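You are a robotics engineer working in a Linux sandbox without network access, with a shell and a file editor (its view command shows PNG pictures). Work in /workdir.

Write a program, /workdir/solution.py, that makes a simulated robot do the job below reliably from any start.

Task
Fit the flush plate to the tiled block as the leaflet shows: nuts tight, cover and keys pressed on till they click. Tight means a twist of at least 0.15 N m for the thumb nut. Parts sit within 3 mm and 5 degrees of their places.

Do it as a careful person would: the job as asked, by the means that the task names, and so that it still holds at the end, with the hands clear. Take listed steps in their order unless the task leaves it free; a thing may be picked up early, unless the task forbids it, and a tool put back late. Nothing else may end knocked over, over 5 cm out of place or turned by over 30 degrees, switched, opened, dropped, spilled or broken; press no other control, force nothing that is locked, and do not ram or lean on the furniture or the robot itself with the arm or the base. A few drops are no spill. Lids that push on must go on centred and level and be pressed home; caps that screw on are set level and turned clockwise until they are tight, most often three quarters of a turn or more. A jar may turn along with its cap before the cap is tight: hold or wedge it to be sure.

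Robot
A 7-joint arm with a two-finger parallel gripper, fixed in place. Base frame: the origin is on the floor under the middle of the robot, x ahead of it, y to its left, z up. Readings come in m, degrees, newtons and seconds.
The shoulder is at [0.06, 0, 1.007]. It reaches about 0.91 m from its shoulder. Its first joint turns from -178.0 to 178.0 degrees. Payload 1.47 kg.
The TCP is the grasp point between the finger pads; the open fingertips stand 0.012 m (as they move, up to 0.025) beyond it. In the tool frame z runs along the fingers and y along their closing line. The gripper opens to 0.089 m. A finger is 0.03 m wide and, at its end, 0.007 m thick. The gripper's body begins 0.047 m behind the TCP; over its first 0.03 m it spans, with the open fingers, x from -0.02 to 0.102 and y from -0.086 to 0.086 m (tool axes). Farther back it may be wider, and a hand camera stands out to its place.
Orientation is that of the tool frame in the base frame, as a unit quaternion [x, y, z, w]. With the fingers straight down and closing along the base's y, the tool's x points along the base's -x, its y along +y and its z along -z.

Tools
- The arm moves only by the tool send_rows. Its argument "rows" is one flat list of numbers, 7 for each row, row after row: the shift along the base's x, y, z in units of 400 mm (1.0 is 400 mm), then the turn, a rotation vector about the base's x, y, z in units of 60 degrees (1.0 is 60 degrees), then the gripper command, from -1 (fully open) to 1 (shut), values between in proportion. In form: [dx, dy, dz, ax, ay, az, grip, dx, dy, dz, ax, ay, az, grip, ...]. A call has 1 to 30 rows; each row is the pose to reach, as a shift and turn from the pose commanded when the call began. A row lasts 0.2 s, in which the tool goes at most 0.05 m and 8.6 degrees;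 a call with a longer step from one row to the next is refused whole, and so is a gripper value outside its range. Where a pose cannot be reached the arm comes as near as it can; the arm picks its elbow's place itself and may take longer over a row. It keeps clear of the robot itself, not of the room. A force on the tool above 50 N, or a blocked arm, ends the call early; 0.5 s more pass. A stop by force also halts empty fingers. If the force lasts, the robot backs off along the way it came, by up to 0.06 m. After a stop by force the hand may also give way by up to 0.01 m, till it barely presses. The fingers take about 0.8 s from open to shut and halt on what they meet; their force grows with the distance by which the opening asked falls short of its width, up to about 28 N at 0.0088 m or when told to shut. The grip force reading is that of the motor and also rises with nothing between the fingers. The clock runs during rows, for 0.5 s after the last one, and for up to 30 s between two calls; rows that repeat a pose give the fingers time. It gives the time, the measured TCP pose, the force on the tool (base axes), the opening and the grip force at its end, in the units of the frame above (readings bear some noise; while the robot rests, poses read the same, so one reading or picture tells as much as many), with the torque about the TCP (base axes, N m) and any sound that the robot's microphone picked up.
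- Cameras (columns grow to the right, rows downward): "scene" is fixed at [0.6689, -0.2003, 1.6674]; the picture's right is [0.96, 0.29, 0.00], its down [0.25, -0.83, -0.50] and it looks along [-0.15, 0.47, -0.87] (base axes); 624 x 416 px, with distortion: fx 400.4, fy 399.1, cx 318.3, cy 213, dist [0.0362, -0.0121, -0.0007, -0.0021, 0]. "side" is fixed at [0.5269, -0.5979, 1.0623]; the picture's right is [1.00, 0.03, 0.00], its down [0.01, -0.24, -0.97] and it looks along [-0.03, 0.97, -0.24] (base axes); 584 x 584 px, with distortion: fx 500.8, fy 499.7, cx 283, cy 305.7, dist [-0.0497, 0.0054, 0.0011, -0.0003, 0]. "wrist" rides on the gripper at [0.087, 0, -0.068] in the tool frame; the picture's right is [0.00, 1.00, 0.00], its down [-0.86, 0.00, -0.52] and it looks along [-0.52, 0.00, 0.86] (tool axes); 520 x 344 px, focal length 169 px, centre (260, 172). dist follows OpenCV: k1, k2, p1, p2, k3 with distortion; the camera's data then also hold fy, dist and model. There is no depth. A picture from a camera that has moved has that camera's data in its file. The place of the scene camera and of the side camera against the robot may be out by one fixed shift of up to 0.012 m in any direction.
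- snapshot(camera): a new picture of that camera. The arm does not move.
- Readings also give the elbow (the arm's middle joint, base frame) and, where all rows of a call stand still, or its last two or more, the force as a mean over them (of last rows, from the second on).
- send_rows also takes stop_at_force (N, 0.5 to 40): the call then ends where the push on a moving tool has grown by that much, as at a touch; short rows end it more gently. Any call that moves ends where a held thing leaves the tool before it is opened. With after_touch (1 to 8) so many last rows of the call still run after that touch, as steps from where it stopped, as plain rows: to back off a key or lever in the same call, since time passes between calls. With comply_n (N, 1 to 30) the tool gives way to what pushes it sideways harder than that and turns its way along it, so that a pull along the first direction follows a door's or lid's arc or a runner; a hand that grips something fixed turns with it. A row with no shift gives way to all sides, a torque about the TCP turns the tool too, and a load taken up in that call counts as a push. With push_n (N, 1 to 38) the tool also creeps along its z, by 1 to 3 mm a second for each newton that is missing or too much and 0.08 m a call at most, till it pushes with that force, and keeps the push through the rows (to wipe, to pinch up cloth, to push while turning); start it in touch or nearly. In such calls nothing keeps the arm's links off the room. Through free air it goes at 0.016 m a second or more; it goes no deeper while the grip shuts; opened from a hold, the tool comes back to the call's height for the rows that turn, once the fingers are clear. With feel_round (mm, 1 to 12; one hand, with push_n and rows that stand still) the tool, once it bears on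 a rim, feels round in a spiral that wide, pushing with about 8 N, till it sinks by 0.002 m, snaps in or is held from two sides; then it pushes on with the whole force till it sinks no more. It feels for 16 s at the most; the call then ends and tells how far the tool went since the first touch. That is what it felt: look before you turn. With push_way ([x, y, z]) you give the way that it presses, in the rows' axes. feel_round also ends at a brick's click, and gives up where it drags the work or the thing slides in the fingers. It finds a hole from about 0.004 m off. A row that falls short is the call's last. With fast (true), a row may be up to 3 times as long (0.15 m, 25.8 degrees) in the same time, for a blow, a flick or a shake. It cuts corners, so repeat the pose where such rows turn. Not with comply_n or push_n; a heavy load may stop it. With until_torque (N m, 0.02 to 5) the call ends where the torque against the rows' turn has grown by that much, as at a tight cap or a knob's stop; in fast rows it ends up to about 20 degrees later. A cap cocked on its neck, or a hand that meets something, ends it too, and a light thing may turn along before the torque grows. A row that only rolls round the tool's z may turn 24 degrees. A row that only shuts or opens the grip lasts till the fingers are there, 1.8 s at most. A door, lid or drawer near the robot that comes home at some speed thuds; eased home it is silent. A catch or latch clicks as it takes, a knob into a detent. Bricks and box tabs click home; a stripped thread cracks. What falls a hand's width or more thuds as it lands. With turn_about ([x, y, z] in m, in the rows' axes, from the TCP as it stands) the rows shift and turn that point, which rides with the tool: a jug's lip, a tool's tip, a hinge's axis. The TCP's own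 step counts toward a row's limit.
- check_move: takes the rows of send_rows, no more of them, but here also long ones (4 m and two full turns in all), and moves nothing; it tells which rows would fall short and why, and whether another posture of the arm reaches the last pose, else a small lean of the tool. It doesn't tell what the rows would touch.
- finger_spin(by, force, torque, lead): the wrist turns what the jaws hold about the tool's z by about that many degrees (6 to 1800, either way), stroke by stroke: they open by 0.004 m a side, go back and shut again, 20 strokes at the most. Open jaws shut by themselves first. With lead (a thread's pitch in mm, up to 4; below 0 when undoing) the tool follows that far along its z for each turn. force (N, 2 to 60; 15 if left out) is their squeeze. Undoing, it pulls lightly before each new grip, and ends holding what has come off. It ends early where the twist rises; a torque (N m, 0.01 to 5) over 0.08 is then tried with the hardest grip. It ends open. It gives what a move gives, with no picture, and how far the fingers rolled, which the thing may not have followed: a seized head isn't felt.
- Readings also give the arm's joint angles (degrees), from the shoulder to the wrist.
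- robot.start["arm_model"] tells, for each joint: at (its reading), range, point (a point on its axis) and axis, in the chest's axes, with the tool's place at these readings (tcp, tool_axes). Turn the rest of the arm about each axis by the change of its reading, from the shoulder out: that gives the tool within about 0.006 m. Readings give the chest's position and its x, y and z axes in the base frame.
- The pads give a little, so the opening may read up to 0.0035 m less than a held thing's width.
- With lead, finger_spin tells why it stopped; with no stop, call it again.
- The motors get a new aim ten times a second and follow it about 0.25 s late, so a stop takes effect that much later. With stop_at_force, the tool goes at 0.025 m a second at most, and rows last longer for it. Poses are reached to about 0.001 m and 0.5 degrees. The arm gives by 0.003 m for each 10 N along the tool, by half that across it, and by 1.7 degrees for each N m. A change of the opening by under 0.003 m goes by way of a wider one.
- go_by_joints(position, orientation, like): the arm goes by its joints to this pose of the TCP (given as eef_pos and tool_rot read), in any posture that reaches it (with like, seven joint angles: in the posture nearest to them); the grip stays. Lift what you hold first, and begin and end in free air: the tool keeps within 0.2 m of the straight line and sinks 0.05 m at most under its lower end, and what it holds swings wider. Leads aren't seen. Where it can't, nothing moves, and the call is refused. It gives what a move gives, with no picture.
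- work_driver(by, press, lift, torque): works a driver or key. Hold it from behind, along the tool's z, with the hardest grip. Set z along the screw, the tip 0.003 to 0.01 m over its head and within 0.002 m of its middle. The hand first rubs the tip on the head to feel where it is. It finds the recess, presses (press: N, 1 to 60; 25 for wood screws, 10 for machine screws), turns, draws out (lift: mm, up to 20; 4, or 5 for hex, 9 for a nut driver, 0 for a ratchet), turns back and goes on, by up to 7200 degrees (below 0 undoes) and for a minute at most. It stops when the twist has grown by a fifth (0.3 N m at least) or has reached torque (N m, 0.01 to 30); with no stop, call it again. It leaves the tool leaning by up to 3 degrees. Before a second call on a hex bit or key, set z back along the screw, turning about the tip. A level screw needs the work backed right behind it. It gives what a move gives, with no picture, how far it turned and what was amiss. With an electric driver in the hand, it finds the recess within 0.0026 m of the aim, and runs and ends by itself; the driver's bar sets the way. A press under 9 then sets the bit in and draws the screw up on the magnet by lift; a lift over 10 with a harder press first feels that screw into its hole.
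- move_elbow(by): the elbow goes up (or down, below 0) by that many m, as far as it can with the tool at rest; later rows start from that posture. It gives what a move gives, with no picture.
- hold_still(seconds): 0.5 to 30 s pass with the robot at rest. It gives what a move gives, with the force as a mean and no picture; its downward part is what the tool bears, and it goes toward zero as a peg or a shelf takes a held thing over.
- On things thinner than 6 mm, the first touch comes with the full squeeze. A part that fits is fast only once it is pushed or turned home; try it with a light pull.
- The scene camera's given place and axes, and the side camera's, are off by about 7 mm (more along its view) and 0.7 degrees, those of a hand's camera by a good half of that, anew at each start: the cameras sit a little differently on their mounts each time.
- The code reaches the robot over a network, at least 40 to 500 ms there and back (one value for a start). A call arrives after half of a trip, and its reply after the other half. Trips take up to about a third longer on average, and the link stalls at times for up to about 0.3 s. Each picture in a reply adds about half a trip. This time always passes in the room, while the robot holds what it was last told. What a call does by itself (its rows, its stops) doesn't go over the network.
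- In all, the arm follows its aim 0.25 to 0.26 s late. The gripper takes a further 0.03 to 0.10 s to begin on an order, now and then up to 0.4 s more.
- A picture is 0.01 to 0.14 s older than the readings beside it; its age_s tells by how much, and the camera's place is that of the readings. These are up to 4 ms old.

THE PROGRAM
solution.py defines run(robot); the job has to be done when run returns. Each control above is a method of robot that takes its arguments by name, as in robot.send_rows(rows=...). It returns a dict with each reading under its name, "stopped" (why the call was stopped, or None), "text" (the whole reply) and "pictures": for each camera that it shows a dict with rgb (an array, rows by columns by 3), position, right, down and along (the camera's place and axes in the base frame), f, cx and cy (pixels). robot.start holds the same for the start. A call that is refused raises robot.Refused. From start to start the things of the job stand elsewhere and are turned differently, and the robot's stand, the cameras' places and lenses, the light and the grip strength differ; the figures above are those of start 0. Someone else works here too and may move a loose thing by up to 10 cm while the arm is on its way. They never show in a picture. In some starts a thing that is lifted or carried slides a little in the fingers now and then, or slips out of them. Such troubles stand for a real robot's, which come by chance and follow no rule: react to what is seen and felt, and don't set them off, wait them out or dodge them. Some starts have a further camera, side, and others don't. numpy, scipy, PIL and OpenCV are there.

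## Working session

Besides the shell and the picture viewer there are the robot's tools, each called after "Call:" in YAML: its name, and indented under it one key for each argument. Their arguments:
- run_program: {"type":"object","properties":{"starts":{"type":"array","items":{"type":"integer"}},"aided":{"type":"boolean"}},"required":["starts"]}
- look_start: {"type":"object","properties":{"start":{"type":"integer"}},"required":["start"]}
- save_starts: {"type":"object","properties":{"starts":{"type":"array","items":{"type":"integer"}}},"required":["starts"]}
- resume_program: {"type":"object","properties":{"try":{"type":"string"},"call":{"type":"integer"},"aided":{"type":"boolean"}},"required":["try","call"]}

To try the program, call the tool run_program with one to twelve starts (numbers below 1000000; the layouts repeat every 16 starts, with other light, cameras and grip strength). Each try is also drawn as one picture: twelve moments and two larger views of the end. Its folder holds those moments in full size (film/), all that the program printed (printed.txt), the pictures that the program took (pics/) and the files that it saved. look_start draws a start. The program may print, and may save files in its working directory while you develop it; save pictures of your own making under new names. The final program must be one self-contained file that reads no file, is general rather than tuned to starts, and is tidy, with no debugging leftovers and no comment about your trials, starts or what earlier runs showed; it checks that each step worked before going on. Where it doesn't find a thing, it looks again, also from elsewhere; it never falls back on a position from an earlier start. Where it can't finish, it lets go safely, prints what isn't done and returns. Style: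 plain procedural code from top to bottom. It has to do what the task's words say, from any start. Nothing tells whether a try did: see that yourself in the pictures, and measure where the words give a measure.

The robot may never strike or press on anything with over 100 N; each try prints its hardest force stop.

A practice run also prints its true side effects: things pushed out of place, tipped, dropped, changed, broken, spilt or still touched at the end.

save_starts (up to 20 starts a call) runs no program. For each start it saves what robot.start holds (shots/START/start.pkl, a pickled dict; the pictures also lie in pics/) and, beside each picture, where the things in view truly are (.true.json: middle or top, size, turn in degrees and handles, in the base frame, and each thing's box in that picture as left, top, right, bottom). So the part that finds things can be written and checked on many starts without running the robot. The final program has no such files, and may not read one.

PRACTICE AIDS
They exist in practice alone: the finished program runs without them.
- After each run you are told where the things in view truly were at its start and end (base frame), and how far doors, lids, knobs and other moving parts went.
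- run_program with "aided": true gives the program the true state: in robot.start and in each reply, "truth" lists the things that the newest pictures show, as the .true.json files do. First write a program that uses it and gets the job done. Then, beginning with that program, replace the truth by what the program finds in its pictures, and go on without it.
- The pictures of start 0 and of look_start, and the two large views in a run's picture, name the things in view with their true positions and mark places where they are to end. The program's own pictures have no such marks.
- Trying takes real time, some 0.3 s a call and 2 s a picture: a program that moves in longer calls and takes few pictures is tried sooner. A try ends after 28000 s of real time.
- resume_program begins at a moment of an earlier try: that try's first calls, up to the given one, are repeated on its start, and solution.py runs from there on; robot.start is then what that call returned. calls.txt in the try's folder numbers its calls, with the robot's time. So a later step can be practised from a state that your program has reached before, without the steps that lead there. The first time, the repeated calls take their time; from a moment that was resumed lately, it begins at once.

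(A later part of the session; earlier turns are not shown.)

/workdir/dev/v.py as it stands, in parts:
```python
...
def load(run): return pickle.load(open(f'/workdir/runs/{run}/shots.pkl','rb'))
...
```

View /tmp/a.png

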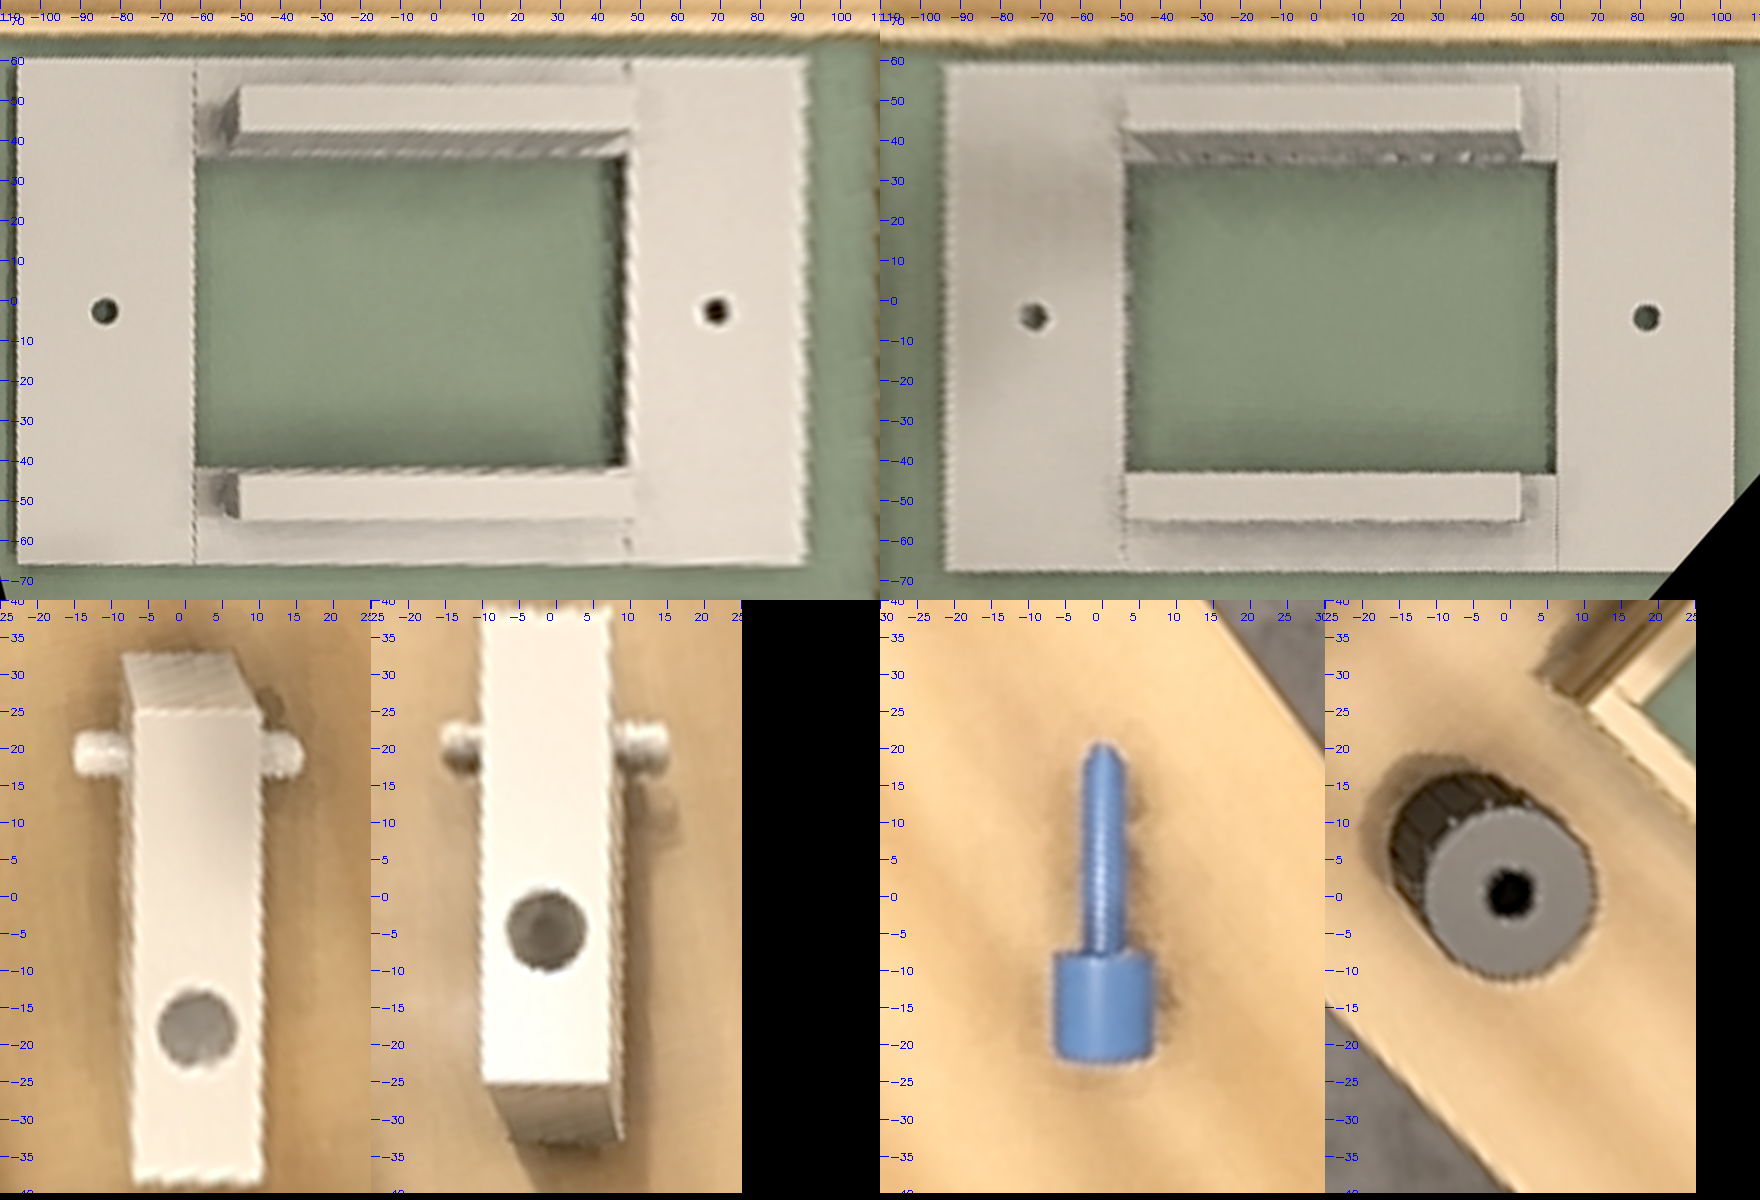

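```bash
cd /workdir/dev
cat > p1_geometry.py <<'EOF'
"""Fits the flush plate to the tiled block, step by step as the leaflet shows.

Lengths are in mm, angles in degrees, and poses are 4 x 4 matrices. The block's frame has its
origin in the middle of the tiles, x to the right and y to the back. A part's frame has its
origin in the middle of its top face; a rod's lies in its head, with y toward the tip.
"""
import itertools

import cv2
import numpy as np
from scipy.spatial.transform import Rotation

state = {}


class Trouble(Exception):
    """A step did not go as planned."""


# ---------------------------------------------------------------- geometry

def pose(x=0.0, y=0.0, z=0.0, yaw=0.0, pitch=0.0, roll=0.0):
    T = np.eye(4)
    T[:3, :3] = Rotation.from_euler("ZYX", [yaw, pitch, roll], degrees=True).as_matrix()
    T[:3, 3] = x, y, z
    return T


def nudge(step):
    """The pose of a small step: three shifts and a rotation vector."""
    T = np.eye(4)
    T[:3, :3] = Rotation.from_rotvec(step[3:6], degrees=True).as_matrix()
    T[:3, 3] = step[:3]
    return T


def inv(T):
    return np.linalg.inv(T)


def apply(T, points):
    return np.asarray(points, float) @ T[:3, :3].T + T[:3, 3]


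def shifted(T, x=0.0, y=0.0, z=0.0):
    """The pose T moved along the base's axes."""
    T = T.copy()
    T[:3, 3] += x, y, z
    return T


def unit(v):
    return v / np.maximum(np.linalg.norm(v, axis=-1, keepdims=True), 1e-9)


def wrap(angle):
    return (angle + 180.0) % 360.0 - 180.0


def heading(v):
    return np.degrees(np.arctan2(v[1], v[0]))


def lean(T):
    """How far the z axis of T is from upright."""
    return np.degrees(np.arccos(np.clip(T[2, 2], -1, 1)))


def gap(A, B):
    """Distance and angle between two poses."""
    turn = Rotation.from_matrix(A[:3, :3].T @ B[:3, :3]).magnitude()
    return np.linalg.norm(A[:3, 3] - B[:3, 3]), np.degrees(turn)


def hand(position, yaw, pitch=0.0, roll=0.0):
    """A tool pose with the fingers down and the camera toward yaw; pitch lifts the camera."""
    return pose(*position, yaw, -pitch, 180.0 + roll)


def hand_angles(T):
    yaw, pitch, roll = Rotation.from_matrix(T[:3, :3]).as_euler("ZYX", degrees=True)
    return np.array([yaw, -pitch, wrap(roll - 180.0)])


EOF
cat > p2_models.py <<'EOF'
# ---------------------------------------------------------------- shapes of the things
# An outline is a list of samples: point, direction, and +1 or -1 where the side to the left of
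# the direction (seen from above) is the brighter or the darker one, 0 where either may be.

def line(a, b, sign, spacing=3.0):
    a, b = np.array(a, float), np.array(b, float)
    length = np.linalg.norm(b - a)
    t = np.linspace(1.8, length - 1.8, max(2, int(length / spacing)))[:, None]
    way = np.tile((b - a) / length, (len(t), 1))
    return np.c_[a + t * way, way, np.full(len(t), sign)]


def rectangle(x0, x1, y0, y1, z, sign, spacing=3.0):
    corners = [(x0, y0, z), (x1, y0, z), (x1, y1, z), (x0, y1, z)]
    return np.vstack([line(corners[i - 1], corners[i], sign, spacing) for i in range(4)])


def ring(x, y, z, radius, sign, count=16):
    a = np.arange(count) * 2 * np.pi / count
    return np.c_[x + radius * np.cos(a), y + radius * np.sin(a), np.full(count, z),
                 -np.sin(a), np.cos(a), np.zeros(count), np.full(count, sign)]


def key_outline(half_width, dot):
    return np.vstack([rectangle(-half_width, half_width, -31.5, 31.5, 0, 0), ring(0, 0, 0, dot, -1, 32)])


OUTLINES = {
    "block": np.vstack([rectangle(-67.5, 67.5, -51.5, 51.5, 0, -1, 5), rectangle(-130, 130, -97, 97, 0, 0, 10)]
                       + [ring(x, -85, 0, 5.9, 0) for x in (-26, 26)]
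                       + [rectangle(x - 7, x + 7, -17, -11, -26, 1, 2) for x in (-26, 26)]),
    "rocker": np.vstack([rectangle(-8, 8, -29.5, 29.5, 0, 1, 2.5), ring(0, -10.5, 0, 5, -1, 24)]),
    "guide plate": np.vstack([rectangle(-67, 67, -51, 51, 0, 1, 5)] + [ring(x, 0, 0, 3.5, -1) for x in (-26, 26)]),
    "frame": np.vstack([rectangle(-105.6, 105.6, -68, 68, 0, 0, 7), line((58, 36, 0), (58, -36, 0), 0, 5),
                        line((-58, -36, 0), (-58, 36, 0), 0, 5)] + [ring(x, 0, 0, 3.5, -1) for x in (-82, 82)]),
    "nut": np.vstack([ring(0, 0, 0, 12, 0, 32), ring(0, 0, 0, 3.2, -1)]),
    "cover": np.vstack([rectangle(-110.2, 110.2, -72.5, 72.5, 0, 1, 8), rectangle(-55.3, -2.7, -32.6, 32.6, 0, -1, 5),
                        rectangle(8.9, 47.5, -32.6, 32.6, 0, -1, 5)]),
    "large key": key_outline(24.9, 10.1),
    "small key": key_outline(17.9, 7.25),
    "board": rectangle(-131, 131, -138.5, 138.5, 0, -1, 8),
    "holder": np.vstack([rectangle(-40, 40, -12, 12, 0, 0)] + [ring(x, 0, 0, 4.5, -1) for x in (-24, 24)]),
}
TABLE_HEIGHT = 740.0
BLOCK_HEIGHT = 46.0


EOF
cat > p3_vision.py <<'EOF'
# ---------------------------------------------------------------- pictures

MOUNT = np.array([[0, -0.8559, -0.5171, 86.6], [1, 0, 0, 0], [0, -0.5171, 0.8559, -67.8], [0, 0, 0, 1.0]])


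def finger_length(opening):
    """How far the fingertips stand beyond the TCP."""
    return np.sqrt(55.0 ** 2 - (opening / 2 - 9.0) ** 2) - 30.0


def make_view(picture, opening=None):
    """A picture with its camera's data; for the wrist camera, give the fingers' opening."""
    camera = np.eye(4)
    camera[:3] = np.c_[picture["right"], picture["down"], picture["along"], 1000 * np.array(picture["position"])]
    view = {"rgb": picture["rgb"].astype(np.float32), "camera": camera, "dist": picture.get("dist"),
            "focal": np.array([picture["f"], picture.get("fy", picture["f"])]),
            "centre": np.array([picture["cx"], picture["cy"]]) - 0.5,
            "free": np.ones(picture["rgb"].shape[:2], np.uint8)}
    if opening is not None:
        view["tool"] = camera @ inv(MOUNT)
        view["camera"] = view["tool"] @ state["mount"]
        mask_hand(view, opening)
    view["free"] = cv2.erode(view["free"], np.ones((5, 5), np.uint8), borderValue=0)
    return view


def mask_hand(view, opening):
    tip = finger_length(opening)
    pieces = [[(x, side * (opening / 2 + y), tip - s) for x in (-15.5, 15.5) for y, s in profile]
              for side in (-1, 1)
              for profile in (((0, 0), (8, 0), (0, 40), (13, 40)), ((0, 40), (20, 40), (36, 58), (36, 70), (0, 70)))]
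    pieces.append([(x, y, z) for x in (-30, 28) for y in (-90, 90) for z in (-43, -60)])
    margin = 0 if state["calibrated"] else 18
    for piece in pieces:
        hull = cv2.convexHull(project(view, apply(view["tool"], piece)).round().astype(np.int32))
        cv2.fillConvexPoly(view["free"], hull, 0)
        cv2.polylines(view["free"], [hull], True, 0, margin + 1)


def project(view, points):
    local = apply(inv(view["camera"]), points)
    ahead = local[..., 2:] > 5
    xy = np.clip(local[..., :2] / np.where(ahead, local[..., 2:], 1), -20, 20)
    if view["dist"] is not None:
        k1, k2, p1, p2, k3 = view["dist"]
        x, y = xy[..., 0], xy[..., 1]
        r2 = np.minimum(x * x + y * y, 1.5)
        gain = 1 + k1 * r2 + k2 * r2 ** 2 + k3 * r2 ** 3
        xy = np.stack([x * gain + 2 * p1 * x * y + p2 * (r2 + 2 * x * x),
                       y * gain + p1 * (r2 + 2 * y * y) + 2 * p2 * x * y], -1)
    return np.where(ahead, view["centre"] + view["focal"] * xy, -1000.0)


def sample(image, pixels, how=cv2.INTER_CUBIC):
    """The image's values at an array of pixel positions; zero outside it."""
    grid = pixels.reshape(len(pixels), -1, 2).astype(np.float32)
    return cv2.remap(image, grid, None, how).reshape(pixels.shape[:-1] + image.shape[2:])


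def visible(view, pixels):
    return sample(view["free"], pixels, cv2.INTER_NEAREST) > 0


def flatten(view, plane, reach, step):
    """The picture as seen from straight above a plane, with its points and what is visible."""
    xs, ys = (np.arange(-r, r + step / 2, step) for r in reach)
    points = np.stack(np.broadcast_arrays(xs[None], ys[:, None], 0.0), -1)
    pixels = project(view, apply(plane, points))
    return sample(view["rgb"], pixels), points, visible(view, pixels)


def search_outline(view, outline, plane, reach, step, angles, count):
    """The poses in a plane where an outline best follows the picture's edges, with their scores."""
    flat, points, seen = flatten(view, plane, reach, step)
    flat = cv2.GaussianBlur(np.log(np.maximum(flat, 0) + 20), (0, 0), 1.0)
    slope = cv2.Sobel(flat, cv2.CV_32F, 1, 0) + 1j * cv2.Sobel(flat, cv2.CV_32F, 0, 1)
    field = (slope ** 2).mean(2)
    field = field / (abs(field) + 0.04) * cv2.erode(seen.astype(np.uint8), np.ones((5, 5), np.uint8))
    half = int(np.linalg.norm(outline[:, :2], axis=1).max() / step) + 2
    best, best_angle = np.full(seen.shape, -1.0), np.zeros(seen.shape)
    for angle in angles:
        turn = np.exp(1j * np.radians(angle))
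        at = (outline[:, 0] + 1j * outline[:, 1]) * turn / step
        kernel = np.zeros((2 * half + 1, 2 * half + 1), np.complex64)
        np.add.at(kernel, (half + at.imag.round().astype(int), half + at.real.round().astype(int)),
                  -((outline[:, 3] + 1j * outline[:, 4]) * turn) ** 2 / len(outline))
        score = sum(cv2.filter2D(np.ascontiguousarray(part(field), np.float32), -1, np.ascontiguousarray(part(kernel)),
                                 borderType=cv2.BORDER_CONSTANT) for part in (np.real, np.imag))
        best_angle[score > best] = angle
        best = np.maximum(best, score)
    found = []
    for _ in range(count):
        row, column = np.unravel_index(best.argmax(), best.shape)
        found.append((best[row, column], plane @ pose(*points[row, column], best_angle[row, column])))
        cv2.circle(best, (int(column), int(row)), int(12 / step) + 1, -1.0, -1)
    return found


EOF
cat > mk.py <<'EOF'
import glob,sys
def core(): return ''.join(open(f).read() for f in sorted(glob.glob('/workdir/dev/p[0-9]_*.py')))
if __name__=='__main__':
    open('/workdir/solution.py','w').write(core()+''.join(open('/workdir/dev/'+f).read() for f in sys.argv[1:]))
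EOF
cat > t1.py <<'EOF'
import mk,pickle,json,time
exec(mk.core())
state.update(mount=MOUNT,calibrated=False)
for s in range(16):
    d=pickle.load(open(f'../shots/{s}/start.pkl','rb'))
    T=[t for c in ('scene','side','wrist') for t in json.load(open(f'../shots/{s}/pics/000_{c}.true.json'))['things'] if t['name']=='cover plate'][0]
    B=pose(T['centre'][0]*1000,T['centre'][1]*1000,786,T['yaw'])@pose(-295,-40,0)
    out=[]
    for c in ('scene','side','wrist'):
        v=make_view(d['pictures'][c],88.8 if c=='wrist' else None); t=time.time()
        f=search_outline(v,OUTLINES['block'][:176],pose(350,0,786),(600,900),4,range(0,180,4),12)
        far=[a for a,P in f if gap(P,f[0][1])[0]>60]
        out.append('%s %.2f (%.2f) d=%3.0f a=%4.0f'%(c,f[0][0],far[0] if far else 0,gap(f[0][1],B)[0],wrap(2*(heading(f[0][1][:,0])-T['yaw']))/2))
    print(s,' | '.join(out),'%.1fs'%(time.time()-t))
EOF
python3 t1.py
```

```text
0 scene 0.82 (0.54) d= 13 a=   1 | side 0.70 (0.56) d= 43 a=   1 | wrist 0.77 (0.47) d=  5 a=   1 0.7s
1 scene 0.76 (0.57) d= 21 a=   2 | side 0.76 (0.54) d= 13 a=   2 | wrist 0.82 (0.60) d=  5 a=   2 0.6s
2 scene 0.83 (0.57) d= 14 a=   1 | side 0.75 (0.50) d=  6 a=   1 | wrist 0.79 (0.43) d=  9 a=   1 0.6s
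3 scene 0.82 (0.55) d=  9 a=   1 | side 0.74 (0.54) d=  6 a=   1 | wrist 0.80 (0.44) d=  6 a=   1 0.6s
4 scene 0.85 (0.57) d= 26 a=   1 | side 0.77 (0.58) d=  7 a=   1 | wrist 0.76 (0.47) d=  4 a=   1 0.7s
5 scene 0.70 (0.57) d= 37 a=   2 | side 0.74 (0.55) d=  8 a=   2 | wrist 0.84 (0.56) d= 10 a=   2 0.6s
6 scene 0.83 (0.55) d=  7 a=   1 | side 0.70 (0.54) d= 15 a=   1 | wrist 0.85 (0.53) d=  7 a=   1 0.6s
7 scene 0.79 (0.56) d=  1 a=   1 | side 0.68 (0.48) d= 25 a=   1 | wrist 0.76 (0.51) d=  7 a=   1 0.6s
8 scene 0.78 (0.59) d= 22 a=   2 | side 0.72 (0.54) d= 22 a=   2 | wrist 0.49 (0.48) d=  3 a=   2 0.6s
9 scene 0.77 (0.62) d= 30 a=   1 | side 0.75 (0.52) d= 55 a=   1 | wrist 0.85 (0.47) d=  2 a=   1 0.6s
10 scene 0.82 (0.58) d=  5 a=   1 | side 0.79 (0.54) d= 18 a=   1 | wrist 0.80 (0.52) d=  2 a=   1 0.6s
11 scene 0.80 (0.56) d= 14 a=   1 | side 0.79 (0.52) d= 13 a=   1 | wrist 0.86 (0.53) d=  3 a=   1 0.6s
12 scene 0.84 (0.53) d= 11 a=   1 | side 0.75 (0.55) d= 26 a=   1 | wrist 0.68 (0.46) d=  3 a=   1 0.6s
13 scene 0.76 (0.54) d= 10 a=   1 | side 0.69 (0.49) d= 40 a=   1 | wrist 0.76 (0.53) d=  6 a=   1 0.6s
14 scene 0.78 (0.59) d=  4 a=   2 | side 0.70 (0.55) d= 29 a=   2 | wrist 0.79 (0.54) d=  5 a=   2 0.6s
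15 scene 0.79 (0.54) d= 27 a=   2 | side 0.77 (0.52) d= 21 a=   2 | wrist 0.77 (0.44) d= 23 a=   2 0.6s
```

```bash
cd /workdir/dev && cat >> p3_vision.py <<'EOF'
def find_edges(view, T, outline, radius, tint):
    """For each sample, the picture's edge within radius pixels: found?, where, and its normal."""
    pixels = project(view, apply(T, outline[:, :3]))
    along = unit(project(view, apply(T, outline[:, :3] + 0.1 * outline[:, 3:6])) - pixels)
    normal = np.c_[-along[:, 1], along[:, 0]]
    offsets = np.arange(-radius - 1.5, radius + 1.6, 0.25)
    grid = (pixels[:, None, None] + offsets[:, None, None] * normal[:, None, None]
            + np.array([-0.8, 0, 0.8])[:, None] * along[:, None, None])
    profile = cv2.GaussianBlur(sample(view["rgb"], grid).mean(2), (11, 1), 2.0)
    slope = 4 * np.gradient(profile, axis=1)
    strength = np.where(outline[:, 6:] == 0, np.linalg.norm(slope, axis=2) / 1.7, -outline[:, 6:] * (slope @ tint))
    peaks = np.zeros(strength.shape, bool)
    peaks[:, 5:-5] = (strength[:, 5:-5] >= strength[:, 4:-6]) & (strength[:, 5:-5] >= strength[:, 6:-4])
    best = (peaks * strength / (1 + 0.5 * (offsets / radius) ** 2)).argmax(1).clip(1, len(offsets) - 2)
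    rows = np.arange(len(outline))
    before, at, after = (strength[rows, best + k] for k in (-1, 0, 1))
    shift = offsets[best] + 0.125 * (before - after) / np.minimum(before - 2 * at + after, -1e-6)
    seen = visible(view, pixels)
    return seen, seen & peaks[rows, best] & (at > 2.5), pixels + shift[:, None] * normal, normal


def fit_outline(views, outline, start, slack, radii=(4, 2.5, 1.5, 1.5), axes=None, tint=(1 / 3,) * 3, mount=0):
    """Fits a pose to the edges in the views; gives it and the share of the outline that matches.

    slack tells how far the pose may be from start along and about the given axes. With mount,
    the wrist camera's seat on the hand is fitted too. outline may depend on the view and pose.
    """
    axes = start if axes is None else axes
    spread = np.r_[slack, 0.3, [5 * mount] * 3, [0.5 * mount] * 3]
    free = np.flatnonzero(spread)
    x = np.zeros(13)
    seat = state["mount"]

    def place(x):
        if mount:
            for view in views:
                view["camera"] = view["tool"] @ seat @ nudge(x[7:])
        return axes @ nudge(x) @ inv(axes) @ start

    def misfit(x):
        T = place(x)
        return np.concatenate([((project(view, apply(T, edge[:, :3])) - pixels) * normal).sum(1) + x[6] * edge[:, 6]
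                               for view, edge, pixels, normal in matches])

    for radius in radii:
        T, matches, in_sight, total = place(x), [], 0, 0
        for view in views:
            edge = outline(view, T) if callable(outline) else outline
            seen, ok, pixels, normal = find_edges(view, T, edge, radius, np.array(tint))
            matches.append((view, edge[ok], pixels[ok], normal[ok]))
            in_sight, total = in_sight + seen.sum(), total + len(edge)
        error = misfit(x)
        if len(error) < 8:
            return start, 0.0
        slope = np.stack([(misfit(x + 0.01 * np.eye(13)[i]) - error) / 0.01 for i in free], 1)
        step = np.zeros(len(free))
        for scale in np.geomspace(radius, max(0.3, radius / 5), 6):
            weight = 1 / (1 + ((error + slope @ step) / scale) ** 2) / (2 * scale) ** 2
            step = -np.linalg.solve(slope.T * weight @ slope + np.diag(spread[free] ** -2.0),
                                    slope.T * weight @ error + x[free] / spread[free] ** 2)
        x[free] += step
    if mount:
        state["mount"] = seat @ nudge(x[7:])
    return place(x), (abs(misfit(x)) < 0.7).sum() / max(in_sight, 0.35 * total)


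def colour_at(view, T, points):
    """The median colour at those of the points that are in sight."""
    pixels = project(view, apply(T, points))
    seen = visible(view, pixels)
    return np.median(sample(view["rgb"], pixels)[seen], 0) + 1 if seen.any() else np.full(3, np.nan)


EOF
cat > p4_motion.py <<'EOF'
# ---------------------------------------------------------------- moving the arm

SHOULDER = np.array([60.0, 0.0, 1007.0])
FULL_OPENING = 89.0


def note(reply, asked=None):
    """Keeps the readings of a reply, and an estimate of the pose that the arm is told to hold."""
    tool = np.eye(4)
    tool[:3, :3] = Rotation.from_quat(reply["tool_rot"]).as_matrix()
    tool[:3, 3] = 1000 * np.array(reply["eef_pos"])
    force = np.array(reply.get("mean force", reply["force"]), float)
    aim = tool.copy()
    if np.linalg.norm(force) > 3:
        aim[:3, 3] -= 0.15 * (force + tool[:3, 2] * (force @ tool[:3, 2]))
    if asked is not None and gap(asked, aim)[0] < 2 and gap(asked, aim)[1] < 0.6:
        aim = shifted(asked, *(0.4 * (aim[:3, 3] - asked[:3, 3])))
    state.update(reply=reply, tool=tool, aim=aim, force=force, opening=1000 * reply["width"])
    return reply


def rows_for(path):
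    grip = float(np.clip(1 - 2 * state["grip"] / FULL_OPENING, -1, 1))
    aim = state["aim"]
    return [float(value) for T in path
            for value in (*(T[:3, 3] - aim[:3, 3]) / 400,
                          *Rotation.from_matrix(T[:3, :3] @ aim[:3, :3].T).as_rotvec(degrees=True) / 60, grip)]


def send(path, **options):
    return note(state["robot"].send_rows(rows=rows_for(path), **options), path[-1])


def azimuth(position):
    return heading(np.asarray(position)[:2] - SHOULDER[:2])


def path_through(waypoints, stride=45.0, turn=8.0):
    """Small steps through the waypoints. The camera never swings past the side facing the robot."""
    path, here = [], state["aim"]
    for there in waypoints:
        a, b = hand_angles(here), hand_angles(there)
        outward = azimuth(here[:3, 3]), azimuth(there[:3, 3])
        direct = wrap(b[0] - a[0])
        around = wrap(b[0] - outward[1]) - wrap(a[0] - outward[0]) + wrap(outward[1] - outward[0])
        change = np.array([direct if abs(direct) < 20 else around, b[1] - a[1], b[2] - a[2]])
        angle = np.hypot(abs(change[0]) + abs(change[2]), change[1])
        count = max(1, int(np.ceil(max(gap(here, there)[0] / stride, angle / turn))))
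        for t in np.arange(1, count + 1) / count:
            path.append(hand(here[:3, 3] + t * (there[:3, 3] - here[:3, 3]), *(a + t * change)))
        here = there
    return path


def go(*waypoints, stride=45.0):
    """Moves through free air to the last waypoint."""
    path = path_through(waypoints, stride) + [waypoints[-1]]
    for first in range(0, len(path), 30):
        rows = path[first:first + 30]
        reply = send(rows)
        distance, angle = gap(state["tool"], rows[-1])
        if reply["stopped"] or distance > 6 or angle > 3:
            raise Trouble("the arm did not get where it was sent (%s)" % (reply["stopped"] or "out of reach"))


def set_opening(opening):
    state["grip"] = opening
    send([state["aim"]] * 2)


def snapshot():
    return make_view(state["robot"].snapshot(camera="wrist")["pictures"]["wrist"], state["opening"])


def camera_on(target, distance, yaw, pitch):
    """The tool pose at which the wrist camera looks at target from that distance."""
    T = hand((0, 0, 0), yaw, pitch)
    return shifted(T, *(np.asarray(target)[:3] - apply(T @ MOUNT, (0, 0, distance))))


def go_upright(T):
    """Goes by the joints to a pose high over the table, in the posture with the elbow up."""
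    like = [float(azimuth(T[:3, 3])), 10.0, 0.0, 100.0, 0.0, 60.0, 0.0]
    note(state["robot"].go_by_joints(position=(T[:3, 3] / 1000).tolist(), like=like,
                                     orientation=Rotation.from_matrix(T[:3, :3]).as_quat().tolist()), T)
    send([state["aim"]])


EOF
cat > p5_find.py <<'EOF'
# ---------------------------------------------------------------- finding the block and the parts

def block_candidates(view, plane, reach, step):
    top = OUTLINES["block"][OUTLINES["block"][:, 2] == 0]
    return search_outline(view, top, plane, reach, step, range(0, 180, 3), 3)


def confirm_block(guess):
    """Looks down on a likely place of the block; gives its pose and the view if it is there."""
    go_upright(camera_on(guess[:3, 3], 270, azimuth(guess[:3, 3]), 31))
    view = snapshot()
    for _, T in block_candidates(view, pose(*guess[:3, 3]), (260, 260), 2.5):
        for turned in (T, T @ pose(yaw=180)):
            T, quality = fit_outline([view], OUTLINES["block"], turned, (8, 8, 8, 0, 0, 3), (5, 3, 2, 1.5))
            red, blue = (colour_at(view, T, ring(x, -85, 0, 2, 0)[:, :3]) for x in (-26, 26))
            if quality > 0.45 and red[0] / red[2] > 1.8 * blue[0] / blue[2]:
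                return T, view
    return None


def find_block():
    """Tries the places that the first pictures suggest, then looks all round the robot."""
    plane = pose(350, 0, TABLE_HEIGHT + BLOCK_HEIGHT)
    views = [make_view(picture, state["opening"] if name == "wrist" else None)
             for name, picture in state["robot"].start["pictures"].items()]
    for direction in (None, 0, 50, -50, 100, -100):
        if direction is not None:
            go_upright(hand(apply(pose(*SHOULDER, direction), (420, 0, 60)), direction, 31))
            views = [snapshot()]
        guesses = sorted((found for view in views for found in block_candidates(view, plane, (700, 900), 4)),
                         key=lambda found: -found[0])
        for _, guess in [g for g in guesses if 250 < np.linalg.norm(g[1][:2, 3] - SHOULDER[:2]) < 760][:2]:
            found = confirm_block(guess)
            if found:
                return found
    raise Trouble("the tiled block was not found")


def measure_block():
    """Finds the block, and from several views of it the wrist camera's true seat on the hand."""
    block, first = find_block()
    outward = azimuth(block[:3, 3])
    views = [first]
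    for x, distance, yaw, pitch in ((-70, 160, 0, 31), (70, 160, 0, 31), (0, 160, -75, 0), (0, 170, 0, -12), (0, 160, 75, 0)):
        go(camera_on(apply(block, (x, -10, 0)), distance, outward + yaw, pitch))
        views.append(snapshot())
    block, quality = fit_outline(views, OUTLINES["block"], block, (8, 8, 8, 0, 0, 3), (10, 8, 6, 4, 3, 2, 1.5, 1.5), mount=1)
    if quality < 0.55:
        raise Trouble("the views of the block do not agree")
    grey = np.mean([colour_at(view, block, rectangle(-110, 110, -68, 75, 0, 0, 10)[:, :3]) for view in views], 0)
    state.update(block=block, calibrated=True, table=block[2, 3] - BLOCK_HEIGHT, grey=grey)
    return quality


EOF
cat > dbg.py <<'EOF'
import pickle, time
SHOTS = []
_snapshot = snapshot
def snapshot():
    r = state["robot"].snapshot(camera="wrist")
    SHOTS.append(dict(pic=r["pictures"]["wrist"], w=state["opening"], truth=r.get("truth"), tag=state.get("tag"), t=state["reply"]["time_s"],
                      st={k: v for k, v in state.items() if k not in ("robot", "reply", "views")}))
    with open("shots.pkl", "ab") as f: pickle.dump(SHOTS[-1], f)
    return make_view(r["pictures"]["wrist"], state["opening"])
def f1(v): return np.round(np.asarray(v, float), 1).tolist()
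def rel(T):
    L = inv(state["block"]) @ T
    return f1(L[:3, 3]), f1(Rotation.from_matrix(L[:3, :3]).as_euler("ZYX", degrees=True))
def say(*a):
    r = state["reply"]
    print(r["time_s"], *a, rel(state["tool"]) if "block" in state else r["eef_pos"], "F", f1(state["force"]), "T", r["torque"], "w", f1(state["opening"]), r["grasp_force"], r["stopped"] or "", r.get("sound", ""))
EOF
cat > x2.py <<'EOF'
def run(robot):
    state.update(robot=robot, mount=MOUNT, calibrated=False, grip=FULL_OPENING)
    note(robot.start)
    q = measure_block()
    B = state["block"]; M = inv(MOUNT) @ state["mount"]
    print("block", f1(B[:3, 3]), round(heading(B[:, 0]), 2), "q %.2f" % q, "mount", f1(M[:3, 3]), np.round(Rotation.from_matrix(M[:3, :3]).as_rotvec(degrees=True), 2), f1(state["grey"]))
    state["tag"] = "survey"
    for x in (-300, -60, 190, 420):
        p = apply(B, (x, -120, -46))
        go(camera_on(p, 270, azimuth(p), 31)); snapshot()
EOF
python3 mk.py dbg.py x2.py
```

```text
(no output)
```

Call:
run_program:
  starts: [1,6,8,13]
  aided: true

```text
start 1: the program crashed; ended at 24 s after 16 calls; force stops 0; side effects: none; picture: runs/008_start1/film.png
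truly, at the start (base frame, m): rocker middle [0.319, 0.096, 0.748], turned -179.0 degrees; push rod middle [0.381, -0.4, 0.753], turned -8.0 degrees; rocker middle [0.349, -0.029, 0.748], turned -7.0 degrees; push rod middle [0.297, -0.569, 0.747], turned -79.0 degrees; guide plate middle [0.393, 0.24, 0.754], turned -88.0 degrees; mounting frame middle [0.538, 0.187, 0.753], turned -88.0 degrees; thumb nut middle [0.297, -0.365, 0.745], turned 27.0 degrees; thumb nut middle [0.377, -0.359, 0.751], turned 20.0 degrees; cover plate middle [0.53, -0.4, 0.758], turned -90.0 degrees; large flush key middle [0.334, -0.196, 0.748], turned -35.0 degrees; small flush key middle [0.546, -0.594, 0.748], turned -113.0 degrees; rocker board middle [0.476, 0.185, 0.744], turned -88.0 degrees; tiled block middle [0.49, -0.105, 0.769], turned -90.0 degrees
truly, at the end (base frame, m): rocker middle [0.319, 0.096, 0.748], turned -179.0 degrees; push rod middle [0.381, -0.4, 0.753], turned -8.0 degrees; rocker middle [0.349, -0.029, 0.748], turned -7.0 degrees; push rod middle [0.297, -0.569, 0.747], turned -79.0 degrees; guide plate middle [0.393, 0.24, 0.754], turned -88.0 degrees; mounting frame middle [0.538, 0.187, 0.753], turned -88.0 degrees; thumb nut middle [0.297, -0.365, 0.745], turned 27.0 degrees; thumb nut middle [0.377, -0.359, 0.751], turned 20.0 degrees; cover plate middle [0.53, -0.4, 0.758], turned -90.0 degrees; large flush key middle [0.334, -0.196, 0.748], turned -35.0 degrees; small flush key middle [0.546, -0.594, 0.748], turned -113.0 degrees; rocker board middle [0.476, 0.185, 0.744], turned -88.0 degrees; tiled block middle [0.49, -0.105, 0.769], turned -90.0 degrees
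block [489.7, -105.4, 786.0] -90.0 q 0.94 mount [-3.8, 0.3, 4.2] [-0.13  0.26  0.14] [121.9, 103.5, 89.4]
Traceback (most recent call last):
  File "solution.py", line 470, in run
    go(camera_on(p, 270, azimuth(p), 31)); snapshot()
    ~~^^^^^^^^^^^^^^^^^^^^^^^^^^^^^^^^^^^
  File "solution.py", line 365, in go
    raise Trouble("the arm did not get where it was sent (%s)" % (reply["stopped"] or "out of reach"))
<run_path>.Trouble: the arm did not get where it was sent (out of reach)

start 6: the program ran to its end; ended at 33 s after 21 calls; force stops 0; side effects: none; picture: runs/008_start6/film.png
truly, at the start (base frame, m): rocker middle [0.306, 0.364, 0.748], turned 34.0 degrees; push rod middle [0.566, 0.038, 0.747], turned -136.0 degrees; rocker middle [0.306, 0.501, 0.754], turned -31.0 degrees; push rod middle [0.521, 0.141, 0.75], turned -71.0 degrees; guide plate middle [0.18, 0.609, 0.754], turned -50.0 degrees; mounting frame middle [0.327, 0.657, 0.753], turned -50.0 degrees; thumb nut middle [0.681, -0.063, 0.745], turned -129.0 degrees; thumb nut middle [0.813, 0.029, 0.745], turned -172.0 degrees; cover plate middle [0.728, 0.233, 0.758], turned -45.0 degrees; large flush key middle [0.412, 0.271, 0.748], turned 170.0 degrees; small flush key middle [0.617, 0.139, 0.754], turned -45.0 degrees; tiled block middle [0.491, 0.414, 0.769], turned -45.0 degrees; key board middle [0.686, 0.191, 0.758], turned -45.0 degrees
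truly, at the end (base frame, m): rocker middle [0.306, 0.364, 0.748], turned 34.0 degrees; push rod middle [0.566, 0.038, 0.747], turned -136.0 degrees; rocker middle [0.306, 0.501, 0.754], turned -31.0 degrees; push rod middle [0.521, 0.141, 0.75], turned -71.0 degrees; guide plate middle [0.18, 0.609, 0.754], turned -50.0 degrees; mounting frame middle [0.327, 0.657, 0.753], turned -50.0 degrees; thumb nut middle [0.681, -0.063, 0.745], turned -129.0 degrees; thumb nut middle [0.813, 0.029, 0.745], turned -172.0 degrees; cover plate middle [0.728, 0.233, 0.758], turned -45.0 degrees; large flush key middle [0.412, 0.271, 0.748], turned 170.0 degrees; small flush key middle [0.617, 0.139, 0.754], turned -45.0 degrees; key board middle [0.686, 0.191, 0.758], turned -45.0 degrees; blue pyjama top middle [1.006, 0.158, 0.769], its own corners (two of the hem, then the upper outer ends) [[1.055, 0.178, 0.742], [1.004, 0.136, 0.741], [0.961, 0.083, 0.741], [1.026, 0.231, 0.741]], the middle of its top edge [0.957, 0.13, 0.762], 20% lying open; tiled block middle [0.491, 0.414, 0.769], turned -45.0 degrees
block [492.1, 414.0, 785.9] -44.99 q 0.95 mount [-0.6, -3.2, 3.2] [-0.25 -0.77  0.11] [96.2, 93.8, 89.8]

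start 8: the program ran to its end; ended at 35 s after 21 calls; force stops 0; side effects: none; picture: runs/008_start8/film.png
truly, at the start (base frame, m): rocker middle [0.373, 0.231, 0.748], turned 99.0 degrees; push rod middle [0.608, -0.001, 0.747], turned 66.0 degrees; rocker middle [0.401, 0.39, 0.754], turned 170.0 degrees; push rod middle [0.442, -0.248, 0.753], turned 151.0 degrees; guide plate middle [0.41, 0.522, 0.754], turned -89.0 degrees; mounting frame middle [0.554, 0.465, 0.753], turned -89.0 degrees; thumb nut middle [0.582, -0.353, 0.745], turned -10.0 degrees; thumb nut middle [0.451, -0.378, 0.745], turned 65.0 degrees; cover plate middle [0.575, -0.151, 0.758], turned -90.0 degrees; large flush key middle [0.384, 0.155, 0.748], turned 170.0 degrees; small flush key middle [0.39, 0.038, 0.748], turned -164.0 degrees; rocker board middle [0.492, 0.465, 0.744], turned -89.0 degrees; tiled block middle [0.54, 0.145, 0.769], turned -90.0 degrees
truly, at the end (base frame, m): rocker middle [0.373, 0.231, 0.748], turned 99.0 degrees; push rod middle [0.608, -0.001, 0.747], turned 66.0 degrees; rocker middle [0.401, 0.39, 0.754], turned 170.0 degrees; push rod middle [0.442, -0.248, 0.753], turned 151.0 degrees; guide plate middle [0.41, 0.522, 0.754], turned -89.0 degrees; mounting frame middle [0.554, 0.465, 0.753], turned -89.0 degrees; thumb nut middle [0.582, -0.353, 0.745], turned -10.0 degrees; thumb nut middle [0.451, -0.378, 0.745], turned 65.0 degrees; cover plate middle [0.575, -0.151, 0.758], turned -90.0 degrees; large flush key middle [0.384, 0.155, 0.748], turned 170.0 degrees; small flush key middle [0.39, 0.038, 0.748], turned -164.0 degrees; key board middle [0.515, -0.151, 0.758], turned -90.0 degrees; blue pyjama top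 middle [0.724, -0.399, 0.769], its own corners (two of the hem, then the upper outer ends) [[0.772, -0.419, 0.742], [0.706, -0.414, 0.741], [0.638, -0.42, 0.741], [0.789, -0.362, 0.741]], the middle of its top edge [0.669, -0.385, 0.762], 20% lying open; tiled block middle [0.54, 0.145, 0.769], turned -90.0 degrees
truly, parts that move: teal mailer front wall turns from 90 (shut) to 0 (open) degrees: 0 at the start, 0 to 0 on the way, 0 at the end; teal mailer right front ear turns from 90 (shut) to 0 (open) degrees: -0 at the start, -0 to -0 on the way, -0 at the end
block [540.2, 145.6, 786.4] -89.93 q 0.97 mount [-0.7, -0.0, 0.5] [-0.34  0.37  0.22] [129.6, 116.1, 108.3]

start 13: the program ran to its end; ended at 31 s after 21 calls; force stops 0; side effects: none; picture: runs/008_start13/film.png
truly, at the start (base frame, m): rocker middle [0.333, 0.458, 0.754], turned 74.0 degrees; push rod middle [0.694, 0.323, 0.752], turned -128.0 degrees; rocker middle [0.168, 0.464, 0.748], turned 61.0 degrees; push rod middle [0.564, 0.22, 0.747], turned 130.0 degrees; guide plate middle [0.217, 0.565, 0.754], turned -42.0 degrees; mounting frame middle [0.357, 0.632, 0.753], turned -42.0 degrees; thumb nut middle [0.737, -0.063, 0.745], turned 134.0 degrees; thumb nut middle [0.887, 0.069, 0.745], turned -102.0 degrees; cover plate middle [0.764, 0.198, 0.758], turned -45.0 degrees; large flush key middle [0.36, 0.334, 0.748], turned 147.0 degrees; small flush key middle [0.653, 0.104, 0.754], turned -45.0 degrees; rocker board middle [0.315, 0.586, 0.744], turned -42.0 degrees; tiled block middle [0.527, 0.378, 0.769], turned -45.0 degrees
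truly, at the end (base frame, m): rocker middle [0.333, 0.458, 0.754], turned 74.0 degrees; push rod middle [0.694, 0.323, 0.752], turned -128.0 degrees; rocker middle [0.168, 0.464, 0.748], turned 61.0 degrees; push rod middle [0.564, 0.22, 0.747], turned 130.0 degrees; guide plate middle [0.217, 0.565, 0.754], turned -42.0 degrees; mounting frame middle [0.357, 0.632, 0.753], turned -42.0 degrees; thumb nut middle [0.737, -0.063, 0.745], turned 134.0 degrees; thumb nut middle [0.887, 0.069, 0.745], turned -102.0 degrees; cover plate middle [0.764, 0.198, 0.758], turned -45.0 degrees; large flush key middle [0.36, 0.334, 0.748], turned 147.0 degrees; small flush key middle [0.653, 0.104, 0.754], turned -45.0 degrees; key board middle [0.721, 0.156, 0.758], turned -45.0 degrees; blue pyjama top middle [1.042, 0.123, 0.769], its own corners (two of the hem, then the upper outer ends) [[1.09, 0.143, 0.742], [1.04, 0.1, 0.741], [0.996, 0.048, 0.741], [1.061, 0.196, 0.741]], the middle of its top edge [0.993, 0.095, 0.762], 20% lying open; tiled block middle [0.527, 0.378, 0.769], turned -45.0 degrees
truly, parts that move: teal mailer front wall turns from 90 (shut) to 0 (open) degrees: 0 at the start, 0 to 0 on the way, 0 at the end; teal mailer left front ear turns from 90 (shut) to 0 (open) degrees: -0 at the start, -0 to -0 on the way, -0 at the end; teal mailer right front ear turns from 90 (shut) to 0 (open) degrees: -0 at the start, -0 to -0 on the way, -0 at the end
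block [526.3, 378.5, 785.7] -45.04 q 0.95 mount [4.7, -0.2, 0.6] [-0.22 -0.17  0.53] [119.1, 111.2, 102.9]
```

```bash
ls /workdir/runs
```

```text
002_start6
003_start0
004_start0
005_start0
006_start0
007_start0
008_start1
008_start13
008_start6
008_start8
```

```bash
cd /workdir/dev && cat > dv.py <<'EOF'
import mk,pickle,json,time,glob,sys
exec(mk.core())
np.set_printoptions(precision=2,suppress=True,linewidth=200)
def shots(run):
    out=[]
    with open(f'/workdir/runs/{run}/shots.pkl','rb') as f:
        while True:
            try: out.append(pickle.load(f))
            except EOFError: return out
def up(im,k): return cv2.resize(im,None,fx=k,fy=k,interpolation=cv2.INTER_CUBIC)
def bgr(v): return np.ascontiguousarray(np.clip(v['rgb'],0,255).astype(np.uint8)[:,:,::-1])
def grid(ims,n):
    h=max(i.shape[0] for i in ims); w=max(i.shape[1] for i in ims)
    ims=[cv2.copyMakeBorder(i,0,h-i.shape[0],0,w-i.shape[1],cv2.BORDER_CONSTANT) for i in ims]
    while len(ims)%n: ims.append(np.zeros_like(ims[0]))
    return np.vstack([np.hstack(ims[i:i+n]) for i in range(0,len(ims),n)])
def V(s,st=None):
    state.update(st or s['st']); return make_view(s['pic'],s['w'])
def f1(v): return np.round(np.asarray(v, float), 1).tolist()
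def rel(T,B=None):
    L = inv(state["block"] if B is None else B) @ T
    return f1(L[:3, 3]), f1(Rotation.from_matrix(L[:3, :3]).as_euler("ZYX", degrees=True))
EOF
cat > t2.py <<'EOF'
from dv import *
ims=[]
for r in ('008_start1','008_start6','008_start8','008_start13'):
    S=shots(r); st=S[-1]['st']
    print(r)
    for s in S[:6]:
        v=V(s,st); T,q=fit_outline([v],OUTLINES['block'],st['block'],(3,3,3,0,0,2))
        print('   ',rel(T),'%.2f'%q,'age',s['pic']['age_s'],'tool diff',f1(v['tool'][:3,3]-s['st']['tool'][:3,3]))
    if r[-1] in '63':
        for s in S[6:]:
            v=V(s); im=bgr(v); im[v['free']==0]=im[v['free']==0]*0.6+[0,0,80]; ims.append(im)
cv2.imwrite('/tmp/a.png',grid([ims[i] for i in (0,2,3,4,6,7)],3))
EOF
python3 t2.py
```

```text
008_start1
    ([0.1, -0.1, -0.3], [0.0, 0.0, 0.0]) 0.98 age 0.036 tool diff [-0.1, -0.5, -0.0]
    ([0.0, 0.0, -0.0], [-0.0, 0.0, 0.0]) 0.98 age 0.023 tool diff [-0.1, -0.8, 0.1]
    ([-0.3, -0.0, 0.1], [0.0, 0.0, 0.0]) 0.98 age 0.036 tool diff [-0.5, -0.1, 0.2]
    ([-0.0, -0.0, -0.5], [0.0, 0.0, 0.0]) 0.98 age 0.051 tool diff [-0.2, -0.5, -0.2]
    ([-0.1, -0.2, -0.1], [0.0, 0.0, 0.0]) 0.92 age 0.04 tool diff [-0.2, -0.3, 0.3]
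    ([0.1, 0.1, 0.0], [0.0, 0.0, 0.0]) 0.95 age 0.038 tool diff [0.0, -0.8, 0.3]
008_start6
    ([0.5, -0.0, -0.1], [0.0, 0.0, 0.0]) 0.97 age 0.052 tool diff [0.9, 0.1, -0.3]
    ([-0.1, -0.0, 0.1], [-0.0, 0.0, 0.0]) 1.00 age 0.028 tool diff [-0.0, 0.9, 0.2]
    ([-0.1, 0.0, 0.1], [-0.0, 0.0, 0.0]) 0.95 age 0.024 tool diff [0.9, 0.4, 0.1]
    ([-0.2, 0.0, -0.4], [-0.0, 0.0, 0.0]) 0.97 age 0.029 tool diff [0.5, 0.3, -0.3]
    ([0.2, -0.2, -0.2], [-0.0, 0.0, 0.0]) 0.91 age 0.023 tool diff [0.5, 0.2, -0.3]
    ([0.0, -0.0, -0.0], [-0.0, 0.0, 0.0]) 0.95 age 0.044 tool diff [0.3, 0.5, 0.2]
008_start8
    ([0.5, -0.1, 0.2], [0.0, 0.0, 0.0]) 1.00 age 0.035 tool diff [0.4, 0.1, 0.1]
    ([0.0, -0.0, -0.0], [-0.0, 0.0, 0.0]) 0.98 age 0.036 tool diff [0.2, 0.4, -0.2]
    ([0.1, 0.1, 0.1], [0.0, 0.0, 0.0]) 0.99 age 0.027 tool diff [0.9, 0.6, 0.1]
    ([-0.1, -0.0, 0.1], [-0.0, 0.0, 0.0]) 0.97 age 0.018 tool diff [-0.1, 1.3, -0.0]
    ([0.0, -0.1, -0.3], [0.0, 0.0, 0.0]) 0.92 age 0.039 tool diff [0.1, 0.3, -0.1]
    ([0.0, -0.1, 0.1], [0.0, 0.0, 0.0]) 0.95 age 0.04 tool diff [0.4, 0.1, -0.0]
008_start13
    ([-0.0, -0.1, -0.2], [-0.0, 0.0, 0.0]) 0.98 age 0.092 tool diff [-0.5, 0.1, 0.1]
    ([-0.1, -0.0, 0.2], [0.0, 0.0, 0.0]) 0.99 age 0.082 tool diff [-0.2, -0.3, 0.5]
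    ([-0.1, 0.0, -0.1], [-0.1, 0.0, 0.0]) 0.95 age 0.111 tool diff [-1.0, 0.6, -0.3]
    ([-0.0, -0.0, 0.1], [0.0, 0.0, 0.0]) 0.98 age 0.087 tool diff [-0.6, 0.0, 0.1]
    ([0.2, -0.3, -0.4], [-0.0, 0.0, 0.0]) 0.92 age 0.086 tool diff [-0.5, 0.1, -0.1]
    ([0.1, -0.0, -0.1], [-0.0, 0.0, 0.0]) 0.93 age 0.096 tool diff [-0.5, 0.2, -0.2]
```

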